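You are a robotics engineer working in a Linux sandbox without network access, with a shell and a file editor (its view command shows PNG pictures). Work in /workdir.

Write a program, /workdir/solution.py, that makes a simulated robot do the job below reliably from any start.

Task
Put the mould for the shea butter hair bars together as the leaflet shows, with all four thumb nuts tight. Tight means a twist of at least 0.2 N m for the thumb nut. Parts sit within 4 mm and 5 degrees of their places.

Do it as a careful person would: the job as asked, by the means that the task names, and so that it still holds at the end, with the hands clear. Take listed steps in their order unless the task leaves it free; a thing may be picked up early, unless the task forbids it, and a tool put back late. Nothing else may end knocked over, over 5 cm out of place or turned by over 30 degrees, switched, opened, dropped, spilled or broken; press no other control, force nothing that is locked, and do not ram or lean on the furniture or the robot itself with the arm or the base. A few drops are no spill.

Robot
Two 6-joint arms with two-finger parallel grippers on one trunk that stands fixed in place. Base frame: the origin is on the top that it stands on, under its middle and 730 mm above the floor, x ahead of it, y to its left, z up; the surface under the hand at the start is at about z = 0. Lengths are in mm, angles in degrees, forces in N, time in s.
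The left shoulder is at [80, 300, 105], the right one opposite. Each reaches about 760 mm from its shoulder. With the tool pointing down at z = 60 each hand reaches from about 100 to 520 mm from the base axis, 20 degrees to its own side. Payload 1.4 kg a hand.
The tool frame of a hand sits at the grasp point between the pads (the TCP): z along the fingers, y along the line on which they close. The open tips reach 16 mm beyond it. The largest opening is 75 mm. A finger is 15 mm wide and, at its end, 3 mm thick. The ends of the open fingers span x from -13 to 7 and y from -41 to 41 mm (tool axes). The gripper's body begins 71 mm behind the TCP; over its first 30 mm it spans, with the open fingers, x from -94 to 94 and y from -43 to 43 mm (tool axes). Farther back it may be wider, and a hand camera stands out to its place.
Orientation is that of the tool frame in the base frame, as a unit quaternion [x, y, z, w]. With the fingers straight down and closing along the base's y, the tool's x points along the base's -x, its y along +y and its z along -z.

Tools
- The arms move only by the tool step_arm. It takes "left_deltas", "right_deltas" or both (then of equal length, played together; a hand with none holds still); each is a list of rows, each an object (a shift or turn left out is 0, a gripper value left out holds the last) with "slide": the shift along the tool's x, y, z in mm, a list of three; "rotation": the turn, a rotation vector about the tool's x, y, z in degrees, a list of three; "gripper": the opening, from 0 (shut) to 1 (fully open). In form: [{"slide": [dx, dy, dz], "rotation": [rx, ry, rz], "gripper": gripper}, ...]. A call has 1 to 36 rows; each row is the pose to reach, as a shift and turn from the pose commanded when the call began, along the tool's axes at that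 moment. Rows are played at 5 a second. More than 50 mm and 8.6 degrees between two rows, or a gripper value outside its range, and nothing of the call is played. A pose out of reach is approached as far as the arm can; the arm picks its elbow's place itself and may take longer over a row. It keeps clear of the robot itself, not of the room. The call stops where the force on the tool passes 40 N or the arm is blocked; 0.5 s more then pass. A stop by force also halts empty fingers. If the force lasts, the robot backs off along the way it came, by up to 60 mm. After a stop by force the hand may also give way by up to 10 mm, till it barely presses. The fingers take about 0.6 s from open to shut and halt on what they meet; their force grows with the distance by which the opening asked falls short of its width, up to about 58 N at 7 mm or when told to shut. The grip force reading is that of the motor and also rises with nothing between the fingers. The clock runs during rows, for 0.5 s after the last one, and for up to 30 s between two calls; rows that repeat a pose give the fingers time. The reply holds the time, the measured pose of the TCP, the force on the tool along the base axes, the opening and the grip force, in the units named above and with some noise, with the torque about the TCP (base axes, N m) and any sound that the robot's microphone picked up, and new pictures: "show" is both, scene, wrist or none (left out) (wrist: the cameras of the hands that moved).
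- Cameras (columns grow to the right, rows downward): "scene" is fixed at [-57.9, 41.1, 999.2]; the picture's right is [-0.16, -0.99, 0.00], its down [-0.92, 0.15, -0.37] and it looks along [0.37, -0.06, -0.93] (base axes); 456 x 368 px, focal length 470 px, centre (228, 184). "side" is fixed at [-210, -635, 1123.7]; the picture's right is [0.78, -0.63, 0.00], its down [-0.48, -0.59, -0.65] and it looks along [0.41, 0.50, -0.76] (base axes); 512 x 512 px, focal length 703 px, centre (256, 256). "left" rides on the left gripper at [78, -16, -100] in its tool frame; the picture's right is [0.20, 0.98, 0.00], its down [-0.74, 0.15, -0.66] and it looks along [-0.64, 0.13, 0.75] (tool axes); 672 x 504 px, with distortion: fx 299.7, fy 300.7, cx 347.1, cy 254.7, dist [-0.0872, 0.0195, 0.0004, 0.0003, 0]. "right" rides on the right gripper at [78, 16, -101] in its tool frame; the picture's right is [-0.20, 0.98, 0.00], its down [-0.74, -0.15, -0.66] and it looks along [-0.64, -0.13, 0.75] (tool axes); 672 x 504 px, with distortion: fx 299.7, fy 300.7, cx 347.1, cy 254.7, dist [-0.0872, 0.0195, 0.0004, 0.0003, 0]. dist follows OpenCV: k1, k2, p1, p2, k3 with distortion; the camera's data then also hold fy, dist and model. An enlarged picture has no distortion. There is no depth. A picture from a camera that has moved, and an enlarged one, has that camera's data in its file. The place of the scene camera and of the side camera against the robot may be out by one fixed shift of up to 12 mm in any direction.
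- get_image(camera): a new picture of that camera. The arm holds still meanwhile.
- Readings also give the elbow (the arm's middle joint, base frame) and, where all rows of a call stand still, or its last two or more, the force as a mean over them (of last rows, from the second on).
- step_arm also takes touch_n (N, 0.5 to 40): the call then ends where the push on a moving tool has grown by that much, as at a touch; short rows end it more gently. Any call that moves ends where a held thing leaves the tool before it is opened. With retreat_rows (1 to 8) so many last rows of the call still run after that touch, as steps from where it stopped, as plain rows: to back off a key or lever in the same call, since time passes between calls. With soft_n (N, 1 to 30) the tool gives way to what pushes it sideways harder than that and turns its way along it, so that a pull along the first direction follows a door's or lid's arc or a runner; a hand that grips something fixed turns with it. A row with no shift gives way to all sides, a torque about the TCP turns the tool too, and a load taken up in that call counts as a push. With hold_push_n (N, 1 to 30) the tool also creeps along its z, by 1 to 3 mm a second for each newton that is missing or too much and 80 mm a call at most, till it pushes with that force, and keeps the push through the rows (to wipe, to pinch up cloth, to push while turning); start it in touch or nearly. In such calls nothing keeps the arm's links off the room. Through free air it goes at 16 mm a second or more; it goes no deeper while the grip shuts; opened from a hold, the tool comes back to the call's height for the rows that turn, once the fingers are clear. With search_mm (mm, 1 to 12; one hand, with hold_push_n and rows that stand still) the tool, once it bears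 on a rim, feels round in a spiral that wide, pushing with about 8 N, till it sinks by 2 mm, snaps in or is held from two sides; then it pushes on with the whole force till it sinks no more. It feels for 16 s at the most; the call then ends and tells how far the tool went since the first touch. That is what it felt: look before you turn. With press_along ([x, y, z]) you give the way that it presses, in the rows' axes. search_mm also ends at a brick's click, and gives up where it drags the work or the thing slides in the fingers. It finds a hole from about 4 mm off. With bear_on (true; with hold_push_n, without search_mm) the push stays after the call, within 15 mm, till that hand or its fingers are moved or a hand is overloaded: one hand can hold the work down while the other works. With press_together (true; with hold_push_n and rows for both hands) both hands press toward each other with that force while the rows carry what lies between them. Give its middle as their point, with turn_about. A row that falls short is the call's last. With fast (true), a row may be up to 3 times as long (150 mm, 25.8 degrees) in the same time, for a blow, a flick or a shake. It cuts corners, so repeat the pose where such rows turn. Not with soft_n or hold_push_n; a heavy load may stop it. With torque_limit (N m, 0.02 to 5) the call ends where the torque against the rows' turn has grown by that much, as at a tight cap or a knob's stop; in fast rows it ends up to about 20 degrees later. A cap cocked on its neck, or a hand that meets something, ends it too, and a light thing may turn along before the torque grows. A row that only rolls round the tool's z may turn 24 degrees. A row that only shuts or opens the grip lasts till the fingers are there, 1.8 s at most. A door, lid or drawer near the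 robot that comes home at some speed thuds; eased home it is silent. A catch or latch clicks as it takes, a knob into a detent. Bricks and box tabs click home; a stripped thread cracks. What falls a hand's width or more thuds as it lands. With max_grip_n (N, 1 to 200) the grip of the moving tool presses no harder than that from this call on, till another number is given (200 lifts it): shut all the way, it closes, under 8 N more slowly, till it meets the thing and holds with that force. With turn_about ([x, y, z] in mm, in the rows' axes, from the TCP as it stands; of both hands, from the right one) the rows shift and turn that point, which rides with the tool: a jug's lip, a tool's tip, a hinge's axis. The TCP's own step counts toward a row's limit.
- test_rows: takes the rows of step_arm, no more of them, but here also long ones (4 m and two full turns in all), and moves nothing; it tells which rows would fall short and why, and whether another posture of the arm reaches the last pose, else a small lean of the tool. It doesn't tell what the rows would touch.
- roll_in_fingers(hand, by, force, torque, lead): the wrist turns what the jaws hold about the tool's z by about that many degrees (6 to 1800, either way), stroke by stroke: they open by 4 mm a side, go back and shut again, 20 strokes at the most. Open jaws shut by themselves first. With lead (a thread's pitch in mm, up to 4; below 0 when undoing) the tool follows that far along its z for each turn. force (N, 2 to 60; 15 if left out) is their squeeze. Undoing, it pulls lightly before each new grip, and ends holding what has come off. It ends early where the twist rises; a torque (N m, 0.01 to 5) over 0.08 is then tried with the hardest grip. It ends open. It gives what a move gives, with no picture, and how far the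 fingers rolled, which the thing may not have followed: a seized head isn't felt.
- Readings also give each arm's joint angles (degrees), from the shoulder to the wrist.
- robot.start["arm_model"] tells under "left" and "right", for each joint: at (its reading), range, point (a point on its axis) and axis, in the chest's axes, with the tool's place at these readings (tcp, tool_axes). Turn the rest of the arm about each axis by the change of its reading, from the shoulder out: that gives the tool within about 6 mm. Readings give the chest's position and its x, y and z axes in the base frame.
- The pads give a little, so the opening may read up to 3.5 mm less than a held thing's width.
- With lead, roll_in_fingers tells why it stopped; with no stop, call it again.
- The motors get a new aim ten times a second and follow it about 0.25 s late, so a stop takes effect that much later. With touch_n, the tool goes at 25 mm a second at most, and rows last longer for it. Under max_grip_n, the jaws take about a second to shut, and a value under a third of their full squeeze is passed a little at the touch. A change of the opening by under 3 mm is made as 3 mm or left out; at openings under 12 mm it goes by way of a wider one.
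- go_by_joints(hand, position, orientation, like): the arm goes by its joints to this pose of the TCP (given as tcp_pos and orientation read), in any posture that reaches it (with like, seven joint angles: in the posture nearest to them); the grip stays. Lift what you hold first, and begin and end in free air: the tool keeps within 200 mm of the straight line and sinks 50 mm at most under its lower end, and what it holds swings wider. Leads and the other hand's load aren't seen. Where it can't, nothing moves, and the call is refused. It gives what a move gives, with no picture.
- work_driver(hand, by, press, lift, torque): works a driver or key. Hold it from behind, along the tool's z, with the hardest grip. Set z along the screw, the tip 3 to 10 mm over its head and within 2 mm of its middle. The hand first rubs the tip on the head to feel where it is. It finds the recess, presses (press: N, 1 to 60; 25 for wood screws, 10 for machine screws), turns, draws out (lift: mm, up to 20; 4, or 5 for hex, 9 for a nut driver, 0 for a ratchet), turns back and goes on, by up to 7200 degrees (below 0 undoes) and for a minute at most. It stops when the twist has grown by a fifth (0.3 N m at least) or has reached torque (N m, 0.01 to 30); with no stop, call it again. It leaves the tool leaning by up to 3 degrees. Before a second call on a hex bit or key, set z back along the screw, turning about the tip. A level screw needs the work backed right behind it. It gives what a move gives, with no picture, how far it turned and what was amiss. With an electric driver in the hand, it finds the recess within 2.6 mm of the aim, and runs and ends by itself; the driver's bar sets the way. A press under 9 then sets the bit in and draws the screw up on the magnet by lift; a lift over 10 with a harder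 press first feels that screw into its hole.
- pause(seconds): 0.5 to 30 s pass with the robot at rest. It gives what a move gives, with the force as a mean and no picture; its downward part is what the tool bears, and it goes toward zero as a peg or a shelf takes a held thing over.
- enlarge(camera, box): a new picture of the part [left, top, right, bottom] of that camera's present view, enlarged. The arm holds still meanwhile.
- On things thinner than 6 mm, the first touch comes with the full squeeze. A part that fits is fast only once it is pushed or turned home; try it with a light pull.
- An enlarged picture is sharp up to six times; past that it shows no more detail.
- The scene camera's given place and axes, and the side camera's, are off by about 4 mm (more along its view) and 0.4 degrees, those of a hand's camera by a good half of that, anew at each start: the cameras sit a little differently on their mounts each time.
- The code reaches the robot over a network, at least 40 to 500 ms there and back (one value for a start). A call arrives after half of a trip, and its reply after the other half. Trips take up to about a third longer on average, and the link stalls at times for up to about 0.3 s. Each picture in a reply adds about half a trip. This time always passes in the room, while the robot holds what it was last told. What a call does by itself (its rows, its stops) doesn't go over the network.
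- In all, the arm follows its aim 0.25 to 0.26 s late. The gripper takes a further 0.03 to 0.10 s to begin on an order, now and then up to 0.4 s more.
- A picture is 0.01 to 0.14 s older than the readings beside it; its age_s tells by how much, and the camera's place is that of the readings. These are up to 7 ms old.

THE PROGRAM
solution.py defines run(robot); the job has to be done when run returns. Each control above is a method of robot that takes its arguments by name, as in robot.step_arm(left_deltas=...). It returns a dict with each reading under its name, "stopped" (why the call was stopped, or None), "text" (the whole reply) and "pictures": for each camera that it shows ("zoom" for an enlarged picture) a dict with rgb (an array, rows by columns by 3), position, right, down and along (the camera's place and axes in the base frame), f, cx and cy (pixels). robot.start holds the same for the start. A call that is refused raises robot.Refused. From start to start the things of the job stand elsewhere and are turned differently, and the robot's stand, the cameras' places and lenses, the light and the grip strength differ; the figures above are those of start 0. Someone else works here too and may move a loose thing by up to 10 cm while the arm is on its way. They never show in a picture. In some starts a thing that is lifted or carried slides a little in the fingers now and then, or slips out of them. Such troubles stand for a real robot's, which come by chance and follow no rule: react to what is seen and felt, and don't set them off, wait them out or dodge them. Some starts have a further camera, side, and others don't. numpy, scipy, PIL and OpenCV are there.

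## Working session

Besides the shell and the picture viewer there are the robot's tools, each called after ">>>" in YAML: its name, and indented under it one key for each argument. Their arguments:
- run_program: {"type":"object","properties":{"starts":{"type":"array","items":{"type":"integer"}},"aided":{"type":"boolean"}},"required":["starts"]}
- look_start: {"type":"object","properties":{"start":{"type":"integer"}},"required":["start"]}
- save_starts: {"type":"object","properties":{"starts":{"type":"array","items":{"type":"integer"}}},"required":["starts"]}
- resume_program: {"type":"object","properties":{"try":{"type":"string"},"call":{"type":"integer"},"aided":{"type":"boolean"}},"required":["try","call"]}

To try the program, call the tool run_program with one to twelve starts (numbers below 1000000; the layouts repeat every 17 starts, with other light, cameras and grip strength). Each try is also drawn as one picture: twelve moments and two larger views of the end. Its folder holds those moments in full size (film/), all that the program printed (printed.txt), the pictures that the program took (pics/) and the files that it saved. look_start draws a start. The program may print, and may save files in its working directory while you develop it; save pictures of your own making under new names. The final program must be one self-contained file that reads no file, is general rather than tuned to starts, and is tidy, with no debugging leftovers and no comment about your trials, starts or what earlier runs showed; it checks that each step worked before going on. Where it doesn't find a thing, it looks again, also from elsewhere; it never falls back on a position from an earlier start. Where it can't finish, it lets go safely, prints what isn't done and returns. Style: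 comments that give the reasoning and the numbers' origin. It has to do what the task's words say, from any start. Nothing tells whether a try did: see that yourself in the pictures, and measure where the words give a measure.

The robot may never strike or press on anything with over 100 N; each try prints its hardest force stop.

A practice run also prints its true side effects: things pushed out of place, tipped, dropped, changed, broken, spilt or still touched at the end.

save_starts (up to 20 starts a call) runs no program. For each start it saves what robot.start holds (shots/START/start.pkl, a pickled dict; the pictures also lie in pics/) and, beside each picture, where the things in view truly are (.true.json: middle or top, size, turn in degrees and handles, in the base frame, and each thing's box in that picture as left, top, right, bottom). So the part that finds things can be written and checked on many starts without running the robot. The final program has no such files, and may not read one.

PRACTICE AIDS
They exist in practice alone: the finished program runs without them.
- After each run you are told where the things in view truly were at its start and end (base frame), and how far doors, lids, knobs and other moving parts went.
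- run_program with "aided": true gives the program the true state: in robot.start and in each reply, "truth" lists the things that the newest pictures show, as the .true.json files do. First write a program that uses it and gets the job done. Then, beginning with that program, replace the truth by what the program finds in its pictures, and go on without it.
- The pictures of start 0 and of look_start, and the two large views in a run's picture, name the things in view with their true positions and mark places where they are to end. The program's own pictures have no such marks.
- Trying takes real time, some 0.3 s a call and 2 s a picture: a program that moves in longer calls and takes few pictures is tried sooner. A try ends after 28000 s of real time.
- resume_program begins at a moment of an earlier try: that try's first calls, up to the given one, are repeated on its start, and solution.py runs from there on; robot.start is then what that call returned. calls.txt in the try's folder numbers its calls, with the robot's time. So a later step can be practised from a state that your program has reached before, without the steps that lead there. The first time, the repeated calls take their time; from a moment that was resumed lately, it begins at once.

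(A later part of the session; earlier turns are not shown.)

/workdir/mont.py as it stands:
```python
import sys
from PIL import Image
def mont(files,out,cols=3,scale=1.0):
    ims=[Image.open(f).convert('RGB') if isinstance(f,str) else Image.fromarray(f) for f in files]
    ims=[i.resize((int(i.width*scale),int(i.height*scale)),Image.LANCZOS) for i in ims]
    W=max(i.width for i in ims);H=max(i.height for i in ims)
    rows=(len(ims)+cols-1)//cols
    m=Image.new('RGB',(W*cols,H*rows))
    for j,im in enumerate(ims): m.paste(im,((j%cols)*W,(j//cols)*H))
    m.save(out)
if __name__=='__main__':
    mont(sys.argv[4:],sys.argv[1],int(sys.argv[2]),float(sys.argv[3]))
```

```bash
cd /workdir; grep -v "  view\|in hand" runs/015_start11/log.txt | cut -c1-220 | awk 'NR<=230' | grep -v "line up\|near\|at grasp"
```

```text
   0    0.0 mount [ 80.9 -17.7 -99.3] match 0.99
   0    0.0 mount [ 78.   15.6 -96.1] match 0.99
   4   17.5 CHECKPOINT wall
  10   23.5 plan wall left cost 1.6 spot 0 margin 6 grasp [-4.7  0.  42. ] [ 0.2  0.  -1. ]
  35   88.6 dipped -6.3 [-0.6 -0.6 59.3]
  38   94.6 lowered [-0.9 -0.8  0.2] 0.4
  42   99.8 placed [-0.5 -0.8  0.3] [-0.1  0.1  0. ] match 0.99
  42   99.8 CHECKPOINT wall
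  42   99.8 plan wall left cost 1.7 spot 0 margin 6 grasp [ 2. -0. 41.] [-0.  0. -1.]
  81  161.8 dipped -6.9 [-0.3  0.4 57.7]
  84  169.2 lowered [0.4 0.  0.6] 0.9
  88  175.3 placed [ 0.4 -0.1  0.5] [-0.  -0.1  0.4] match 1.00
  88  175.3 CHECKPOINT end
  88  175.3 plan end right cost 0.8 spot 0 margin 6 grasp [ 2. -0. 45.] [-0.  0. -1.]
 112  252.9 dipped -6.7 [ 0.4  0.2 37.8]
 115  288.1 lowered [ 0.9 -0.6 -0. ] 0.4
 119  294.0 placed [ 1.  -0.8  0.1] [0.4 0.  0.4] match 0.93
 119  294.0 CHECKPOINT end
 119  294.0 plan end right cost 3.5 spot 0 margin 6 grasp [-0.8  0.  45.9] [ 0.2 -0.  -1. ]
 141  337.9 dipped -10.5 [-0.6 -0.3 34.2]
 144  344.2 lowered [-0.3  0.6  1.4] 1.5
 148  350.3 placed [-1.6  1.1  0.2] [ 0.2 -0.1  0.3] match 0.95
 148  350.3 CHECKPOINT long
 148  350.3 plan long right cost 2.3 spot 0 margin 6 grasp [24.7 -0.  45. ] [-0.2  0.  -1. ]
 167  391.1 dipped -8.6 [ 0.5 -0.6 34.8]
 170  397.5 lowered [-0.1 -0.1  0.3] 0.4
 174  403.9 placed [-1.4 -1.5  0.3] [0.1 0.1 0.1] match 0.96
 174  403.9 CHECKPOINT cross
 175  403.9 test_rows -> every row is in reach
 175  403.9 plan cross right cost 3.2 spot 0 margin 6 grasp [ 4.7 -0.  64. ] [-0.2  0.  -1. ]
 203  515.9 dipped -7.9 [ 0.8  1.  36.1]
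 206  521.6 lowered [-0.1  0.   0.4] 0.5
 210  528.6 placed [ 0.6 -0.5  0. ] [-0.1 -0.  -0.2] match 0.96
 210  528.6 CHECKPOINT cross
 211  528.6 test_rows -> every row is in reach
 211  528.6 plan cross right cost 3.7 spot 0 margin 6 grasp [ 4.7 -0.  64. ] [-0.2  0.  -1. ]
 233  575.1 dipped -9.4 [ 0.8  0.6 34.6]
 236  581.2 lowered [0.4 0.3 0.2] 0.2
 240  587.8 placed [ 1.  -0.3  0.2] [ 0.   0.  -0.2] match 0.96
 240  587.8 CHECKPOINT cross
 241  587.8 test_rows -> every row is in reach
 241  587.8 plan cross right cost 4.7 spot 0 margin 6 grasp [-0.8  0.  63.9] [ 0.2 -0.  -1. ]
 266  635.0 dipped -8.2 [-0.6 -0.7 36.3]
 269  640.9 lowered [-0.1  0.5  0.3] 0.4
 273  647.8 placed [-1.   1.3  0.3] [ 0.4  0.  -0.1] match 0.96
 273  647.8 CHECKPOINT bar
 274  647.8 test_rows -> every row is in reach
 274  647.8 plan bar left cost 2.9 spot 0 margin 6 grasp [-2.  0. 19.] [ 0.  0. -1.]
 298  700.9 dipped -6.3 [-0.2  0.6 13.8]
 301  705.7 lowered [-0.6  0.5  0.4] 0.5
 305  711.9 placed [-0.6  0.5  0.3] [ 0.  -0.   0.4] match 0.94
 305  711.9 CHECKPOINT bar
 306  711.9 test_rows -> every row is in reach
 306  711.9 plan bar left cost 4.3 spot 0 margin 6 grasp [ 4.7 -0.  20. ] [-0.2  0.  -1. ]
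 343  806.0 dipped -7.2 [ 0.4 -1.5 13.5]
 346  810.5 lowered [-1.1 -0.6  0.1] 0.3
 350  817.1 placed [-1.1 -0.8  0.1] [-0.3  0.   0.3] match 1.00
 350  817.1 CHECKPOINT nut
 350  817.1 plan nut left cost 2.8 spot 0 margin 6 grasp [-1.9 -0.7 19. ] [ 0.  0. -1.]
 369  857.5 dipped -0.9 [-0.2  0.3  6.6]
 373  870.2 turned [ 1.6 -1.1  7. ] lag [ 0.1  0.6  0.6 -0.5  0.2 -0.6]
 376  873.8 pulled [ 1.7 -1.1  7.1]
 380  883.5 wound back arc 244 nut 5.9 hand [-4.5  1.  23.7] base [300.5  39.1   7.1] 89.7
 382  891.3 spin lag [ 0.8  1.5 -1.1  0.1 -1.  -2.4] M [-0.07, -0.02, 0.08] width 26.0
 383  894.5 spin lag [ 0.  -0.7  1.1  1.1 -1.5 -1.6] M [-0.05, -0.07, 0.08] width 26.0
 388  904.0 wound back arc 244 nut 5.3 hand [-0.8  2.7 22.9] base [300.4  38.8   7.1] 89.6
 390  912.7 spin lag [ 0.5  1.2 -0.8  0.4 -1.4 -1.6] M [0.15, -0.08, 0.09] width 24.6
 391  916.3 spin lag [-0.2 -0.7  1.2  0.8 -0.9 -2.2] M [-0.26, -0.04, 0.09] width 24.6
 396  925.8 wound back arc 244 nut 4.6 hand [-2.4  1.6 22.3] base [300.4  39.    7.1] 89.6
 398  933.5 spin lag [ 0.7  1.2 -1.   0.3 -1.3 -2.6] M [0.26, -0.03, 0.05] width 25.8
 399  936.7 spin lag [-0.1 -0.9  1.2  1.  -1.2 -1.7] M [-0.1, 0.0, 0.06] width 25.8
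 404  946.0 wound back arc 244 nut 3.9 hand [-2.3  2.  22.7] base [300.4  39.    7.1] 89.6
 406  953.4 spin lag [ 0.7  1.3 -1.1  0.4 -1.4 -2.6] M [0.15, 0.01, 0.05] width 26.4
 407  957.4 spin lag [-0.3 -0.9  1.2  1.  -1.4 -2.1] M [-0.15, -0.01, 0.11] width 26.2
 412  966.7 wound back arc 244 nut 3.3 hand [ 0.   2.3 22.4] base [300.2  38.6   7.1] 89.5
 414  974.2 spin lag [ 0.6  1.4 -1.   0.8 -1.4 -2.7] M [0.17, 0.09, 0.06] width 24.6
 415  977.4 spin lag [-0.5 -0.7  1.   0.9  1.1 -2. ] M [-0.29, 0.06, 0.12] width 24.6
 420  986.8 wound back arc 244 nut 2.6 hand [-0.7  0.5 22.7] base [300.1  38.8   7.1] 89.5
 422  994.3 spin lag [ 0.6  1.2 -0.8  0.5 -1.4 -2.5] M [0.07, 0.07, 0.11] width 26.0
 423  997.9 spin lag [-0.2 -0.7  1.   0.9 -1.2 -1.1] M [-0.06, -0.11, 0.07] width 25.8
 428 1007.2 wound back arc 244 nut 2.0 hand [-1.5  0.8 22.6] base [300.1  39.1   7.1] 89.5
 430 1015.5 spin lag [ 0.6  1.3 -1.   0.5 -1.3 -1.4] M [0.09, -0.1, 0.07] width 26.0
 431 1019.5 spin lag [-0.2 -1.   1.2  0.9 -1.2 -1.4] M [-0.12, 0.0, 0.09] width 26.0
 436 1028.9 wound back arc 246 nut 1.3 hand [-1.7  2.2 23.1] base [300.1  39.1   7.1] 89.5
 438 1036.9 spin lag [ 0.6  1.2 -0.8  0.3 -1.3 -2.2] M [0.06, 0.06, 0.1] width 24.6
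 439 1040.3 spin lag [-0.3 -0.8  1.2  0.9 -1.2 -1.9] M [-0.13, 0.06, 0.15] width 24.6
 444 1049.7 wound back arc 246 nut 0.7 hand [-1.4  1.8 22. ] base [300.3  39.    7.1] 89.5
 446 1059.0 spin lag [ 0.6  1.4 -1.4 -3.  -1.  -3. ] M [0.15, -0.02, 0.08] width 19.6
 447 1060.5 step_arm -> left joints allow a turn about the tool's z of: [120.0, -130.0] | stopped in row 1 (left hand): the held thing left the tool; the commanded pose is now the measured one
 447 1060.5 TROUBLE the left arm stopped: stopped in row 1 (left hand): the held thing left the tool; the commanded pose is now the measured one
 449 1064.0 CHECKPOINT nut
 459 1078.5 wound back arc 246 nut 0.6 hand [-0.3 -0.6 23. ] base [300.4  39.1   7.1] 89.5
 461 1083.4 twist 0.26 lag [-0.3  0.9 -1.5 -0.  -0.1 -1.5] F [-5.9, 2.2, -3.1] M [-0.07, -0.04, 0.26] width 24.2 54.1
 462 1084.8 twist 0.36 lag [-0.4  0.9 -1.4 -0.2 -0.1 -2.5] F [-5.3, 0.7, -2.5] M [-0.12, 0.0, 0.36] width 24.2 53.6
 463 1086.2 twist 0.44 lag [-0.4  0.7 -1.3 -0.4  0.  -3. ] F [-6.1, -0.1, -2.8] M [0.19, 0.06, 0.44] width 24.2 54.2
 464 1087.5 twist 0.54 lag [-0.3  0.8 -1.4 -0.3  0.1 -3.5] F [-5.2, -0.9, -3.0] M [0.21, 0.01, 0.54] width 24.2 54.0
 465 1088.9 twist 0.58 lag [ 0.1  0.9 -1.4 -0.3  0.2 -3.7] F [-5.5, 1.7, -2.6] M [0.13, 0.05, 0.58] width 24.2 53.4
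 470 1094.8 nut done 0.7
 470 1094.8 CHECKPOINT nut
 470 1094.8 plan nut left cost 3.5 spot 0 margin 6 grasp [-1.9 -0.7 19. ] [ 0.  0. -1.]
 491 1137.8 dipped -1.2 [0.6 0.3 6.4]
 495 1150.0 turned [ 1.1 -0.2  5.7] lag [-0.1  0.4  0.6 -0.5 -0.4 -1.7]
 498 1154.0 pulled [ 1.1 -0.1  5.6]
 502 1164.0 wound back arc 242 nut 5.9 hand [-4.1  2.1 21.7] base [300.2  39.2   7.1] 89.4
 504 1173.0 spin lag [ 0.8  1.5 -1.2  0.3 -0.9 -2.4] M [-0.05, -0.14, 0.07] width 26.0
 505 1176.2 spin lag [-0.3 -1.2  0.6 -0.7  0.4 -1.4] M [-0.08, 0.05, 0.1] width 25.8
 510 1185.8 wound back arc 242 nut 5.1 hand [ 0.1  2.  21.3] base [300.2  39.    7.1] 89.4
 512 1194.4 spin lag [ 0.7  1.5 -1.1  1.  -1.3 -2.6] M [-0.07, -0.12, 0.1] width 24.6
 513 1199.2 spin lag [-0.5 -1.3  0.9 -1.2  1.1 -1.6] M [-0.29, -0.03, 0.07] width 24.6
 518 1208.3 wound back arc 242 nut 4.5 hand [-1.3  1.7 22.5] base [300.1  38.9   7.1] 89.4
 520 1216.3 spin lag [ 0.8  1.5 -0.9  0.6 -1.1 -2.8] M [0.1, -0.03, 0.11] width 25.8
 521 1220.1 spin lag [-0.3 -1.2  0.9 -1.2  0.8 -1.1] M [-0.13, 0.04, 0.09] width 24.6
 526 1229.2 wound back arc 242 nut 3.8 hand [-1.1  1.4 21.8] base [300.   38.8   7.1] 89.3
 528 1238.0 spin lag [ 0.6  1.1 -0.6  0.4  0.8 -2.4] M [-0.14, -0.04, 0.04] width 25.8
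 529 1241.1 spin lag [-0.4 -1.5  1.  -1.1  0.5 -1.7] M [-0.05, 0.09, 0.09] width 24.6
 534 1250.6 wound back arc 242 nut 3.2 hand [-0.7  1.3 22.1] base [300.4  39.1   7.1] 89.3
 536 1259.2 spin lag [ 0.8  1.5 -1.   0.7 -1.1 -2.6] M [-0.06, -0.06, 0.08] width 25.8
 537 1262.6 spin lag [-0.5 -1.3  0.9 -1.2  0.8 -1.6] M [-0.13, 0.05, 0.08] width 25.8
 542 1272.4 wound back arc 242 nut 2.6 hand [-0.9  1.2 21.4] base [300.5  39.4   7.1] 89.3
 544 1281.9 spin lag [ 0.6  1.2 -0.8  0.5 -1.  -1.4] M [0.05, -0.03, 0.11] width 26.0
 545 1285.1 spin lag [-0.5 -1.3  0.8 -1.   0.8 -1.6] M [-0.06, -0.03, 0.11] width 26.0
 550 1294.3 wound back arc 242 nut 1.9 hand [-0.9  0.9 21.7] base [300.6  39.2   7.1] 89.2
 552 1303.6 spin lag [ 0.7  1.5 -1.1  0.8 -1.3 -2.4] M [-0.05, 0.04, 0.1] width 24.6
 553 1307.2 spin lag [-0.5 -1.3  0.8 -1.   0.9 -1.8] M [-0.19, -0.17, 0.06] width 24.6
 558 1316.8 wound back arc 242 nut 1.2 hand [-0.6  1.8 22. ] base [300.4  39.1   7.1] 89.2
 560 1325.8 spin lag [ 0.8  1.4 -0.9  0.8 -1.2 -2.9] M [0.06, 0.03, 0.09] width 25.8
 561 1329.5 spin lag [-0.3 -1.4  1.1 -1.4  0.8 -0.9] M [-0.12, 0.03, 0.1] width 24.6
 566 1338.6 wound back arc 242 nut 0.6 hand [-1.1  1.6 21.6] base [300.4  38.8   7.1] 89.1
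 568 1347.2 step_arm -> left joints allow a turn about the tool's z of: [150.0, -90.0] | stopped in row 10 (left hand): the torque grew by the amount asked; the commanded pose is now the measured one
 573 1354.0 wound back arc 242 nut 0.4 hand [-4.2  0.3 21.3] base [300.9  39.6   7.1] 89.2
 575 1358.7 twist 0.4 lag [-0.4  1.4 -1.7  0.  -0.  -2.2] F [-8.0, 1.9, 0.3] M [-0.09, -0.28, 0.4] width 24.4 54.1
 576 1360.1 twist 0.41 lag [ 0.   1.5 -1.8  0.1  0.  -2.7] F [-6.0, 1.3, -0.4] M [-0.01, 0.04, 0.41] width 24.4 54.0
 577 1361.5 twist 0.45 lag [-0.   1.6 -2.   0.1 -0.  -3.1] F [-6.5, 1.5, 0.3] M [0.06, 0.08, 0.45] width 24.4 54.4
 578 1362.8 twist 0.53 lag [-0.   1.5 -1.9  0.  -0.  -2.9] F [-7.7, 2.7, -0.4] M [-0.15, -0.22, 0.53] width 24.4 54.1
 579 1364.2 twist 0.55 lag [-0.1  1.5 -1.9 -0.1 -0.  -3.4] F [-8.6, 2.1, 0.6] M [-0.15, -0.22, 0.55] width 24.4 53.5
 584 1370.1 nut done 0.4
 584 1370.1 CHECKPOINT nut
 585 1370.1 test_rows -> every row is in reach
 585 1370.1 plan nut left cost 3.6 spot 0 margin 6 grasp [-1.5 -1.3 19. ] [ 0.  0. -1.]
 606 1413.1 dipped -1.3 [0.6 0.3 6.5]
 610 1423.8 turned [1.2 0.3 5.3] lag [-0.1  0.8 -0.2 -0.1 -0.3 -0.6]
 613 1427.6 pulled [1.3 0.2 5.2]
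 617 1434.5 wound back arc 74 nut 5.3 hand [ 2.2  2.  21.8] base [300.6  40.7   7.1] 88.9
 619 1441.4 spin lag [ 0.3 -1.6  1.  -0.8 -0.1 -1.7] M [-0.18, -0.09, 0.09] width 24.4
 620 1443.2 spin lag [-0.5 -1.7  1.2 -1.6 -0.1 -2.3] M [-0.2, -0.04, 0.07] width 24.4
 625 1450.0 wound back arc 84 nut 5.1 hand [ 0.6  2.4 22.6] base [300.9  41.1   7.1] 88.9
 627 1457.2 spin lag [ 0.2 -1.9  1.4 -1.4 -0.7 -1.5] M [-0.17, -0.14, 0.1] width 24.6
 628 1459.0 spin lag [-0.5 -1.7  1.2 -1.5 -0.5 -1.8] M [-0.14, -0.03, 0.12] width 24.6
 633 1465.6 wound back arc 84 nut 4.8 hand [ 0.4  1.5 24.4] base [300.8  40.9   7.1] 88.9
 635 1472.3 spin lag [ 0.4 -1.4  1.  -0.8 -0.6 -2.9] M [-0.02, 0.0, 0.05] width 25.4
 636 1474.0 spin lag [-0.5 -1.5  1.3 -1.5 -0.5 -2.2] M [-0.06, 0.02, 0.08] width 25.2
 641 1480.6 wound back arc 86 nut 4.6 hand [-0.4  0.5 23.1] base [300.4  40.7   7.1] 88.8
 643 1487.4 spin lag [ 0.4 -1.8  1.4 -1.1 -0.8 -3.1] M [0.07, 0.03, 0.08] width 25.8
 644 1489.2 spin lag [-0.4 -1.7  1.2 -1.3 -0.8 -2. ] M [0.0, 0.03, 0.06] width 25.8
 649 1495.8 wound back arc 84 nut 4.3 hand [-0.7  1.1 22.5] base [300.3  40.7   7.1] 88.7
```

```bash
cd /workdir; for s in 0 1 5 6 9 10 11 12 13 14 15 16; do d=runs/015_start$s; echo "== $s first: $(ls -tr --time-style=+%H:%M:%S -l $d | sed -n 2p | awk '{print $6,$7}') last: $(ls -t --time-style=+%H:%M:%S -l $d | sed -n 2,4p | awk '{print $6,$7}' | tr '\n' ' ') log: $(stat -c %y $d/log.txt | cut -c12-19)"; tail -1 $d/log.txt | cut -c1-150; grep -c . $d/log.txt; grep "TROUBLE\|DROP" $d/log.txt | cut -c1-200 | head -8; done
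```

```text
== 0 first: 11:55:15 solution.py last: 12:53:03 log.txt 12:53:02 ck0283.pkl 12:53:02 o0283.jpg  log: 12:53:03
 283  734.6 plan bar right cost 3.0 spot 0 margin 6 grasp [-2.  0. 19.] [ 0.  0. -1.]
293
== 1 first: 11:55:15 solution.py last: 12:53:12 pics 12:52:56 log.txt 12:52:54 ck0293.pkl  log: 12:52:56
 294  730.2 plan bar left cost 2.9 spot 0 margin 6 grasp [-2.  0. 19.] [ 0.  0. -1.]
299
== 5 first: 11:55:57 solution.py last: 12:53:14 pics 12:53:07 log.txt 12:52:57 o0309.jpg  log: 12:53:07
 311  740.5 in hand 0.2 mm 0.4 deg, match 1.00
318
== 6 first: 11:56:48 solution.py last: 12:53:07 pics 12:52:49 log.txt 12:52:49 o0271.jpg  log: 12:52:49
 271  714.6 lowered [-1.4  0.3  0.7] 1.0
277
== 9 first: 11:56:49 solution.py last: 12:53:14 pics 12:52:38 log.txt 12:52:38 o0294.jpg  log: 12:52:38
 294  708.3 at grasp [ 0.9 -1.   1.3] [-0.1 -0.1  0.2]
319
== 10 first: 11:55:58 solution.py last: 12:19:00 pics 12:18:45 log.txt 12:18:45 o0088.jpg  log: 12:18:45
  88  190.5 dipped -7.5 [-0.8 -0.3 57.6]
88
== 11 first: 00:00:00 film.png last: 18:59:49 film 18:54:26 printed.txt 18:54:26 log.pkl  log: 18:54:20
8065 8747.5 nut done 0.1
7152
 447 1060.5 TROUBLE the left arm stopped: stopped in row 1 (left hand): the held thing left the tool; the commanded pose is now the measured one
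8037 8700.8 TROUBLE the right arm stopped: stopped in row 10 (right hand): the held thing left the tool; the commanded pose is now the measured one
== 12 first: 00:00:00 film.png last: 12:29:29 film 12:28:28 pics 12:28:21 log.txt  log: 12:28:21
 102  242.8   view left bl15/100/100 ba74/94/94 en10/74/98 en9/55/88 lo16/95/100 wa73/94/100 wa47/93/100 ba29/91/100 ba54/99/100 nu21/100/94 nu6/100/9
105
== 13 first: 00:00:00 film.png last: 12:17:20 film 12:05:12 pics 12:03:44 log.txt  log: 12:03:44
  63  143.2 in hand 0.0 mm 0.0 deg, match 0.97
63
== 14 first: 11:56:47 solution.py last: 12:53:03 log.txt 12:53:03 o0298.jpg 12:53:02 pics  log: 12:53:03
 298  731.9 near [0.3 0.7 1.7] [-0.2  0.2  0.1]
326
== 15 first: 11:56:46 solution.py last: 12:35:58 log.txt 12:35:58 o0163w.jpg 12:35:16 pics  log: 12:35:58
 163  391.7   view watch ba148/93/60 en29/100/95 en47/96/86 wa66/93/96 wa61/89/100
164
== 16 first: 00:00:00 film.png last: 11:59:59 film 11:59:15 log.pkl 11:59:15 printed.txt  log: 11:59:15

60
  19   60.6 TROUBLE the fingers did not get down beside the wall
  26   72.6 TROUBLE the fingers did not get down beside the wall
  33   84.2 TROUBLE the fingers did not get down beside the wall
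  40   96.6 TROUBLE the fingers did not get down beside the wall
  47  108.8 TROUBLE the fingers did not get down beside the wall
```

```bash
cd /workdir; grep "CHECKPOINT\|nut done\|TROUBLE\|plan" runs/015_start11/log.txt | tail -22 | cut -c1-200; grep -v "  view\|in hand" runs/015_start11/log.txt | awk '$1>760 && $1<900' | cut -c1-200 | head -70
```

```text
7468 7988.0 plan nut left cost 10.6 spot 1 margin 6 grasp [-1.   1.7 19. ] [ 0. -0. -1.]
7486 8038.0 CHECKPOINT nut
7525 8038.0 plan nut left cost 10.6 spot 1 margin 6 grasp [-1.   1.7 19. ] [ 0. -0. -1.]
7543 8088.8 CHECKPOINT nut
7581 8088.8 plan nut left cost 10.6 spot 1 margin 6 grasp [-1.   1.7 19. ] [ 0. -0. -1.]
7599 8138.6 CHECKPOINT nut
7636 8138.6 plan nut left cost 10.5 spot 1 margin 6 grasp [-1.   1.7 19. ] [ 0. -0. -1.]
7656 8190.7 CHECKPOINT nut
7694 8190.7 plan nut left cost 10.6 spot 1 margin 6 grasp [-1.   1.7 19. ] [ 0. -0. -1.]
7712 8241.1 CHECKPOINT nut
7749 8241.1 plan nut left cost 10.6 spot 1 margin 6 grasp [-1.   1.7 19. ] [ 0. -0. -1.]
7767 8291.6 CHECKPOINT nut
7805 8291.6 plan nut left cost 10.5 spot 1 margin 6 grasp [-1.   1.7 19. ] [ 0. -0. -1.]
7823 8342.0 CHECKPOINT nut
7861 8342.0 plan nut left cost 10.6 spot 1 margin 6 grasp [-1.   1.7 19. ] [ 0. -0. -1.]
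7879 8391.6 CHECKPOINT nut
7917 8391.6 plan nut left cost 10.6 spot 1 margin 6 grasp [-1.   1.7 19. ] [ 0. -0. -1.]
7935 8440.8 CHECKPOINT nut
7935 8440.8 plan nut right cost 3.5 spot 0 margin 6 grasp [ 0.3 -2.  19. ] [-0.  0. -1.]
8037 8700.8 TROUBLE the right arm stopped: stopped in row 10 (right hand): the held thing left the tool; the commanded pose is now the measured one
8039 8706.5 CHECKPOINT nut
8065 8747.5 nut done 0.1
 761 1715.3 wound back arc 96 nut 0.9 hand [-0.2  0.4 24.4] base [299.6  40.6   7.1] 88.5
 763 1722.5 spin lag [ 0.4 -1.2  0.8 -0.8 -0.6 -1.5] M [-0.02, -0.05, 0.08] width 24.6
 764 1724.2 spin lag [-0.5 -1.5  1.2 -1.1  1.3 -2.1] M [-0.16, 0.12, 0.08] width 24.6
 769 1731.1 wound back arc 98 nut 0.6 hand [-0.2  1.2 23.8] base [299.9  40.7   7.1] 88.5
 771 1738.2 spin lag [ 0.3 -1.5  1.  -0.9 -0.7 -2.3] M [-0.15, -0.2, 0.07] width 24.6
 772 1740.2 spin lag [-0.6 -1.3  0.9 -1.1  1.3 -1.5] M [-0.04, 0.12, 0.09] width 24.6
 777 1747.1 wound back arc 98 nut 0.4 hand [-0.7  0.8 23.6] base [299.6  40.4   7.1] 88.4
 779 1755.3 spin lag [ 0.5 -1.8  1.3 -1.3 -0.9 -1.8] M [-0.12, -0.22, 0.06] width 24.6
 780 1757.3 spin lag [-0.4 -1.7  1.3 -1.2  1.2 -2. ] M [-0.18, 0.07, 0.1] width 24.6
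 785 1764.4 wound back arc 100 nut 0.2 hand [-1.2  1.1 23.2] base [299.5  40.4   7.1] 88.4
 787 1771.9 spin lag [ 0.4 -1.7  1.1 -1.2 -1.  -1.8] M [-0.18, -0.11, 0.08] width 24.6
 788 1773.9 spin lag [-0.4 -1.6  0.9 -0.9  1.1 -2.1] M [-0.21, 0.02, 0.11] width 24.6
 793 1781.0 wound back arc 102 nut -0.1 hand [-0.8  1.2 23. ] base [299.5  40.3   7.1] 88.4
 795 1788.8 step_arm -> left joints allow a turn about the tool's z of: [60.0, -180.0] | stopped in row 6 (left hand): the torque grew by the amount asked; the commanded pose is now the measured one
 800 1795.3 wound back arc 106 nut -0.1 hand [-0.8  0.5 23.8] base [299.5  40.4   7.1] 88.3
 802 1800.3 twist 0.31 lag [ 0.5 -2.1  0.6  0.5  0.  -2. ] F [4.8, -11.3, 2.8] M [0.17, -0.11, 0.31] width 24.2 54.3
 803 1801.7 twist 0.39 lag [ 0.6 -2.2  0.8  0.3  0.1 -2.7] F [1.8, -4.8, -0.8] M [-0.1, -0.09, 0.39] width 24.2 53.3
 804 1803.1 twist 0.41 lag [ 0.6 -2.1  0.6  0.5  0.  -3.1] F [5.4, -9.2, 2.2] M [0.03, 0.01, 0.41] width 24.2 53.9
 805 1804.5 twist 0.47 lag [ 0.6 -2.2  0.9  0.3  0.  -3.2] F [2.2, -6.3, 0.0] M [-0.15, -0.08, 0.47] width 24.2 53.7
 806 1805.9 twist 0.46 lag [ 0.6 -2.1  0.6 -0.8  0.  -3.5] F [3.3, -6.9, 0.6] M [-0.06, -0.02, 0.46] width 24.2 53.7
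 807 1807.3 twist 0.57 lag [ 0.6 -1.8  0.3 -0.5  0.  -3.4] F [4.8, -9.3, 2.7] M [0.06, -0.11, 0.57] width 24.2 53.4
 812 1812.9 nut done -0.1
 812 1812.9 CHECKPOINT nut
 813 1812.9 test_rows -> every row is in reach
 814 1812.9 test_rows -> every row is in reach
 815 1812.9 test_rows -> every row is in reach
 816 1812.9 test_rows -> every row is in reach
 817 1812.9 test_rows -> every row is in reach
 818 1812.9 test_rows -> every row is in reach
 819 1812.9 test_rows -> every row is in reach
 820 1812.9 test_rows -> every row is in reach
 821 1812.9 test_rows -> every row is in reach
 821 1812.9 plan nut left cost 13.2 spot 1 margin 6 grasp [ 0.8  0.  19.9] [-0.2  0.  -1. ]
 825 1826.4 near [-1.  -1.5  1.3] [ 0.3 -0.2 -0.2]
 827 1830.0 at grasp [-0.2 -0.5  1.2] [0.2 0.  0.4]
 838 1855.9 CHECKPOINT nut
 839 1855.9 test_rows -> right hand would fall short: row 6, 7, 8, 9, 10, 11, 12, 13, 14, 15, 16, 17, 18, 19, 20, 21 (row 6: the arm would meet the other arm; short by 42.0 mm and 5.0 degrees; no clea
 840 1855.9 test_rows -> right hand would fall short: row 4, 5, 6, 7, 8, 9, 10, 11, 12, 13, 14, 15, 16, 17, 18, 19, 20, 21 (row 4: the arm would meet the other arm; short by 5.0 mm and 0.0 degrees; an
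 841 1855.9 test_rows -> right hand would fall short: row 6, 7, 8, 9, 10, 11, 12, 13, 14, 15, 16, 17, 18, 19, 20, 21 (row 6: the arm would meet the other arm; short by 34.0 mm and 4.0 degrees; no clea
 842 1855.9 test_rows -> right hand would fall short: row 5, 6, 7, 8, 9, 10, 11, 12, 13, 14, 15, 16, 17, 18, 19, 20, 21 (row 5: the arm would meet the other arm; short by 10.0 mm and 1.0 degrees; no c
 843 1855.9 test_rows -> right hand would fall short: row 4, 5, 6, 7, 8, 9, 10, 11, 12, 13, 14, 15, 16, 17, 18, 19, 20, 21 (row 4: the arm would meet the other arm; short by 13.0 mm and 1.0 degrees; n
 844 1855.9 test_rows -> right hand would fall short: row 6, 7, 8, 9, 10, 11, 12, 13, 14, 15, 16, 17, 18, 19, 20, 21 (row 6: the arm would meet the other arm; short by 28.0 mm and 4.0 degrees; no clea
 845 1855.9 test_rows -> right hand would fall short: row 4, 5, 6, 7, 8, 9, 10, 11, 12, 13, 14, 15, 16, 17, 18, 19, 20, 21 (row 4: the arm would meet the other arm; short by 17.0 mm and 1.0 degrees; n
 846 1855.9 test_rows -> right hand would fall short: row 5, 6, 7, 8, 9, 10, 11, 12, 13, 14, 15, 16, 17, 18, 19, 20, 21 (row 5: the arm would meet the other arm; short by 47.0 mm and 4.0 degrees; no c
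 847 1855.9 test_rows -> right hand would fall short: row 6, 7, 8, 9, 10, 11, 12, 13, 14, 15, 16, 17, 18, 19, 20, 21 (row 6: the arm would meet the other arm; short by 26.0 mm and 4.0 degrees; no clea
 848 1855.9 test_rows -> right hand would fall short: row 5, 6, 7, 8, 9, 10, 11, 12, 13, 14, 15, 16, 17, 18, 19, 20, 21 (row 5: the arm would meet the other arm; short by 19.0 mm and 2.0 degrees; no c
 849 1855.9 test_rows -> right hand would fall short: row 4, 5, 6, 7, 8, 9, 10, 11, 12, 13, 14, 15, 16, 17, 18, 19, 20, 21 (row 4: the arm would meet the other arm; short by 17.0 mm and 1.0 degrees; n
 850 1855.9 test_rows -> right hand would fall short: row 6, 7, 8, 9, 10, 11, 12, 13, 14, 15, 16, 17, 18, 19, 20, 21 (row 6: the arm would meet the other arm; short by 42.0 mm and 5.0 degrees; no clea
 851 1855.9 test_rows -> right hand would fall short: row 4, 5, 6, 7, 8, 9, 10, 11, 12, 13, 14, 15, 16, 17, 18, 19, 20, 21 (row 4: the arm would meet the other arm; short by 5.0 mm and 0.0 degrees; an
 852 1855.9 test_rows -> right hand would fall short: row 6, 7, 8, 9, 10, 11, 12, 13, 14, 15, 16, 17, 18, 19, 20, 21 (row 6: the arm would meet the other arm; short by 34.0 mm and 4.0 degrees; no clea
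 853 1855.9 test_rows -> right hand would fall short: row 5, 6, 7, 8, 9, 10, 11, 12, 13, 14, 15, 16, 17, 18, 19, 20, 21 (row 5: the arm would meet the other arm; short by 10.0 mm and 1.0 degrees; no c
 854 1855.9 test_rows -> right hand would fall short: row 4, 5, 6, 7, 8, 9, 10, 11, 12, 13, 14, 15, 16, 17, 18, 19, 20, 21 (row 4: the arm would meet the other arm; short by 23.0 mm and 2.0 degrees; a
 855 1855.9 test_rows -> right hand would fall short: row 6, 7, 8, 9, 10, 11, 12, 13, 14, 15, 16, 17, 18, 19, 20, 21 (row 6: the arm would meet the other arm; short by 30.0 mm and 4.0 degrees; no clea
 856 1855.9 test_rows -> right hand would fall short: row 5, 6, 7, 8, 9, 10, 11, 12, 13, 14, 15, 16, 17, 18, 19, 20, 21 (row 5: the arm would meet the other arm; short by 5.0 mm and 1.0 degrees; no cl
 857 1855.9 test_rows -> right hand would fall short: row 4, 5, 6, 7, 8, 9, 10, 11, 12, 13, 14, 15, 16, 17, 18, 19, 20, 21 (row 4: the arm would meet the other arm; short by 6.0 mm and 1.0 degrees; no
 858 1855.9 test_rows -> right hand would fall short: row 5, 6, 7, 8, 9, 10, 11, 12, 13, 14, 15, 16, 17, 18, 19, 20, 21 (row 5: the arm would meet the other arm; short by 16.0 mm and 2.0 degrees; no c
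 859 1855.9 test_rows -> right hand would fall short: row 7, 8, 9, 10, 11, 12, 13, 14, 15, 16, 17, 18, 19, 20, 21 (row 7: the arm would meet the other arm; short by 18.0 mm and 5.0 degrees; no clear p
 860 1855.9 test_rows -> right hand would fall short: row 4, 5, 6, 7, 8, 9, 10, 11, 12, 13, 14, 15, 16, 17, 18, 19, 20, 21 (row 4: the arm would meet the other arm; short by 13.0 mm and 1.0 degrees; n
 861 1855.9 test_rows -> right hand would fall short: row 4, 5, 6, 7, 8, 9, 10, 11, 12, 13, 14, 15, 16, 17, 18, 19, 20, 21 (row 4: the arm would meet the other arm; short by 16.0 mm and 1.0 degrees; n
 862 1855.9 test_rows -> right hand would fall short: row 6, 7, 8, 9, 10, 11, 12, 13, 14, 15, 16, 17, 18, 19, 20, 21 (row 6: the arm would meet the other arm; short by 6.0 mm and 1.0 degrees; no clear
 863 1855.9 test_rows -> right hand would fall short: row 5, 6, 7, 8, 9, 10, 11, 12, 13, 14, 15, 16, 17, 18, 19, 20, 21 (row 5: the arm would meet the other arm; short by 32.0 mm and 3.0 degrees; no c
 864 1855.9 test_rows -> right hand would fall short: row 5, 6, 7, 8, 9, 10, 11, 12, 13, 14, 15, 16, 17, 18, 19, 20, 21 (row 5: the arm would meet the other arm; short by 29.0 mm and 3.0 degrees; no c
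 865 1855.9 test_rows -> right hand would fall short: row 4, 5, 6, 7, 8, 9, 10, 11, 12, 13, 14, 15, 16, 17, 18, 19, 20, 21 (row 4: the arm would meet the other arm; short by 35.0 mm and 3.0 degrees; a
 866 1855.9 test_rows -> right hand would fall short: row 6, 7, 8, 9, 10, 11, 12, 13, 14, 15, 16, 17, 18, 19, 20, 21 (row 6: the arm would meet the other arm; short by 28.0 mm and 4.0 degrees; no clea
 867 1855.9 test_rows -> right hand would fall short: row 8, 9, 10, 11, 12, 13, 14, 15, 16, 17, 18, 19, 20, 21 (row 8: the arm would meet the other arm; short by 49.0 mm and 14.0 degrees; no clear pos
 868 1855.9 test_rows -> right hand would fall short: row 4, 5, 6, 7, 8, 9, 10, 11, 12, 13, 14, 15, 16, 17, 18, 19, 20, 21 (row 4: the arm would meet the other arm; short by 17.0 mm and 1.0 degrees; n
 869 1855.9 test_rows -> right hand would fall short: row 4, 5, 6, 7, 8, 9, 10, 11, 12, 13, 14, 15, 16, 17, 18, 19, 20, 21 (row 4: the arm would meet the other arm; short by 45.0 mm and 4.0 degrees; n
 870 1855.9 test_rows -> right hand would fall short: row 5, 6, 7, 8, 9, 10, 11, 12, 13, 14, 15, 16, 17, 18, 19, 20, 21 (row 5: the arm would meet the other arm; short by 15.0 mm and 2.0 degrees; no c
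 871 1855.9 test_rows -> right hand would fall short: row 5, 6, 7, 8, 9, 10, 11, 12, 13, 14, 15, 16, 17, 18, 19, 20, 21 (row 5: the arm would meet the other arm; short by 19.0 mm and 2.0 degrees; no c
 871 1855.9 plan nut left cost 10.9 spot 1 margin 6 grasp [-1.9  0.7 19. ] [ 0. -0. -1.]
```

```bash
cd /workdir; dmesg 2>/dev/null | grep -i "oom\|killed" | tail; cat > tl.py <<'E'
import sys,os,glob,re,time
d=sys.argv[1]; st={}
for l in open(d+'/log.txt'):
    m=re.match(r'\s*(\d+)\s+([\d.]+) ',l)
    if m: st[int(m[1])]=float(m[2])
prev=None
for f in sorted(glob.glob(d+'/ck*.pkl'))[:int(sys.argv[2]) if len(sys.argv)>2 else 99]+sorted(glob.glob(d+'/ck*.pkl'))[-3:]:
    c=int(f[-8:-4]); t=os.path.getmtime(f); n=len([p for p in glob.glob(d+'/o*.jpg') if int(os.path.basename(p)[1:5])<=c])
    if prev: print(c,time.strftime('%H:%M:%S',time.gmtime(t)),'sim %.0f real %.0f calls %d pics %d  ratio %.1f'%(st[c]-prev[1],t-prev[2],c-prev[0],n-prev[3],(t-prev[2])/max(1,st[c]-prev[1])))
    prev=c,st[c],t,n
E
python3 tl.py runs/015_start11 19; echo; python3 tl.py runs/014_start0 12
```

```text
42 11:59:12 sim 82 real 212 calls 38 pics 17  ratio 2.6
88 12:17:33 sim 76 real 1102 calls 46 pics 26  ratio 14.6
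119 12:30:29 sim 119 real 775 calls 31 pics 16  ratio 6.5
148 12:32:56 sim 56 real 147 calls 29 pics 15  ratio 2.6
174 12:42:02 sim 54 real 546 calls 26 pics 13  ratio 10.2
210 12:45:07 sim 125 real 185 calls 36 pics 19  ratio 1.5
240 12:47:28 sim 59 real 141 calls 30 pics 15  ratio 2.4
273 12:49:58 sim 60 real 150 calls 33 pics 17  ratio 2.5
305 12:52:16 sim 64 real 138 calls 32 pics 16  ratio 2.2
350 13:02:55 sim 105 real 640 calls 45 pics 25  ratio 6.1
449 13:15:30 sim 247 real 755 calls 99 pics 31  ratio 3.1
470 13:17:04 sim 31 real 94 calls 21 pics 8  ratio 3.0
584 13:28:57 sim 275 real 713 calls 114 pics 37  ratio 2.6
812 13:53:10 sim 443 real 1453 calls 228 pics 65  ratio 3.3
838 13:54:49 sim 43 real 99 calls 26 pics 6  ratio 2.3
889 13:57:11 sim 48 real 142 calls 51 pics 6  ratio 2.9
942 13:59:52 sim 52 real 162 calls 53 pics 7  ratio 3.1
993 14:02:19 sim 48 real 146 calls 51 pics 6  ratio 3.1
7879 18:43:03 sim 6388 real 16844 calls 6886 pics 750  ratio 2.6
7935 18:44:31 sim 49 real 88 calls 56 pics 6  ratio 1.8
8039 18:53:00 sim 266 real 509 calls 104 pics 34  ratio 1.9

45 10:56:28 sim 95 real 199 calls 41 pics 19  ratio 2.1
83 10:59:11 sim 73 real 163 calls 38 pics 21  ratio 2.2
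112 11:01:29 sim 60 real 139 calls 29 pics 14  ratio 2.3
147 11:04:02 sim 65 real 152 calls 35 pics 19  ratio 2.3
173 11:05:56 sim 50 real 114 calls 26 pics 13  ratio 2.3
214 11:09:11 sim 73 real 195 calls 41 pics 23  ratio 2.7
244 11:11:22 sim 58 real 131 calls 30 pics 15  ratio 2.3
279 11:13:54 sim 67 real 153 calls 35 pics 19  ratio 2.3
305 11:15:58 sim 51 real 123 calls 26 pics 13  ratio 2.4
334 11:17:53 sim 64 real 116 calls 29 pics 14  ratio 1.8
430 11:30:47 sim 257 real 774 calls 96 pics 33  ratio 3.0
305 11:15:58 sim -321 real -889 calls -125 pics -47  ratio -889.2
334 11:17:53 sim 64 real 116 calls 29 pics 14  ratio 1.8
430 11:30:47 sim 257 real 774 calls 96 pics 33  ratio 3.0
```

```bash
cd /workdir; grep -v "  view\|in hand" runs/015_start16/log.txt | cut -c1-200 | head -24; cat runs/015_start16/calls.txt | sed -n 1,22p | cut -c1-150; ls runs/015_start16/*.jpg | head -12; python3 mont.py v/m.png 2 1 runs/015_start16/o0015.jpg runs/015_start16/o0017.jpg runs/015_start16/o0019.jpg runs/015_start16/film/$(ls runs/015_start16/film | sed -n 8p)
```

```text
   0    0.0 mount [ 79.8 -15.1 -96. ] match 0.99
   0    0.0 mount [  78.7   17.4 -102.2] match 0.99
   4   17.0 CHECKPOINT wall
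  10   23.3 plan wall left cost 5.9 spot 0 margin 6 grasp [-8.8  0.  41.5] [ 0.6 -0.  -0.8]
  17   57.2 near [ 2.1  0.1 -4.7] [0.6 0.3 0.3]
  19   60.6 at grasp [ 0.6  1.1 -8.2] [-0.1  0.3  0. ]
  19   60.6 TROUBLE the fingers did not get down beside the wall
  20   64.0 CHECKPOINT wall
  20   64.0 plan wall left cost 6.5 spot 0 margin 6 grasp [-8.8  0.  41.5] [ 0.6 -0.  -0.8]
  24   69.3 near [-1.8 -0.5  0.9] [ 0.2 -0.2  0.1]
  26   72.6 at grasp [ 0.3 -0.3 -8.1] [ 0.1  0.5 -0.2]
  26   72.6 TROUBLE the fingers did not get down beside the wall
  27   75.9 CHECKPOINT wall
  27   75.9 plan wall left cost 6.7 spot 0 margin 6 grasp [-8.8  0.  41.5] [ 0.6 -0.  -0.8]
  31   81.0 near [-3.2  0.1  2.4] [-0.2  0.2 -0.2]
  33   84.2 at grasp [ 0.3 -0.5 -6.8] [ 0.3 -0.1 -0.6]
  33   84.2 TROUBLE the fingers did not get down beside the wall
  34   87.8 CHECKPOINT wall
  34   87.8 plan wall left cost 6.7 spot 0 margin 6 grasp [-8.8  0.  41.5] [ 0.6 -0.  -0.8]
  38   92.9 near [-3.6 -0.1  2.9] [-0.   0.1 -0.4]
  40   96.6 at grasp [-0.1  0.  -8.2] [-0.1  0.2 -0. ]
  40   96.6 TROUBLE the fingers did not get down beside the wall
  41  100.1 CHECKPOINT wall
  41  100.1 plan wall left cost 6.7 spot 0 margin 6 grasp [-8.8  0.  41.5] [ 0.6 -0.  -0.8]
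1 1.1 s go_by_joints
2 8.2 s step_arm
3 9.1 s go_by_joints
4 17.0 s step_arm
5 20.2 s step_arm
6 23.3 s step_arm
7 23.5 s enlarge
8 23.8 s enlarge
9 24.1 s enlarge
10 24.4 s enlarge
11 43.9 s step_arm
12 47.8 s step_arm
13 48.0 s get_image
14 53.9 s step_arm
15 54.1 s get_image
16 57.2 s step_arm
17 57.4 s get_image
18 60.6 s step_arm
19 60.8 s get_image
20 64.0 s step_arm
21 66.1 s step_arm
22 66.3 s get_image
runs/015_start16/o0010.jpg
runs/015_start16/o0013.jpg
runs/015_start16/o0015.jpg
runs/015_start16/o0017.jpg
runs/015_start16/o0019.jpg
runs/015_start16/o0022.jpg
runs/015_start16/o0024.jpg
runs/015_start16/o0026.jpg
runs/015_start16/o0029.jpg
runs/015_start16/o0031.jpg
runs/015_start16/o0033.jpg
runs/015_start16/o0036.jpg
```

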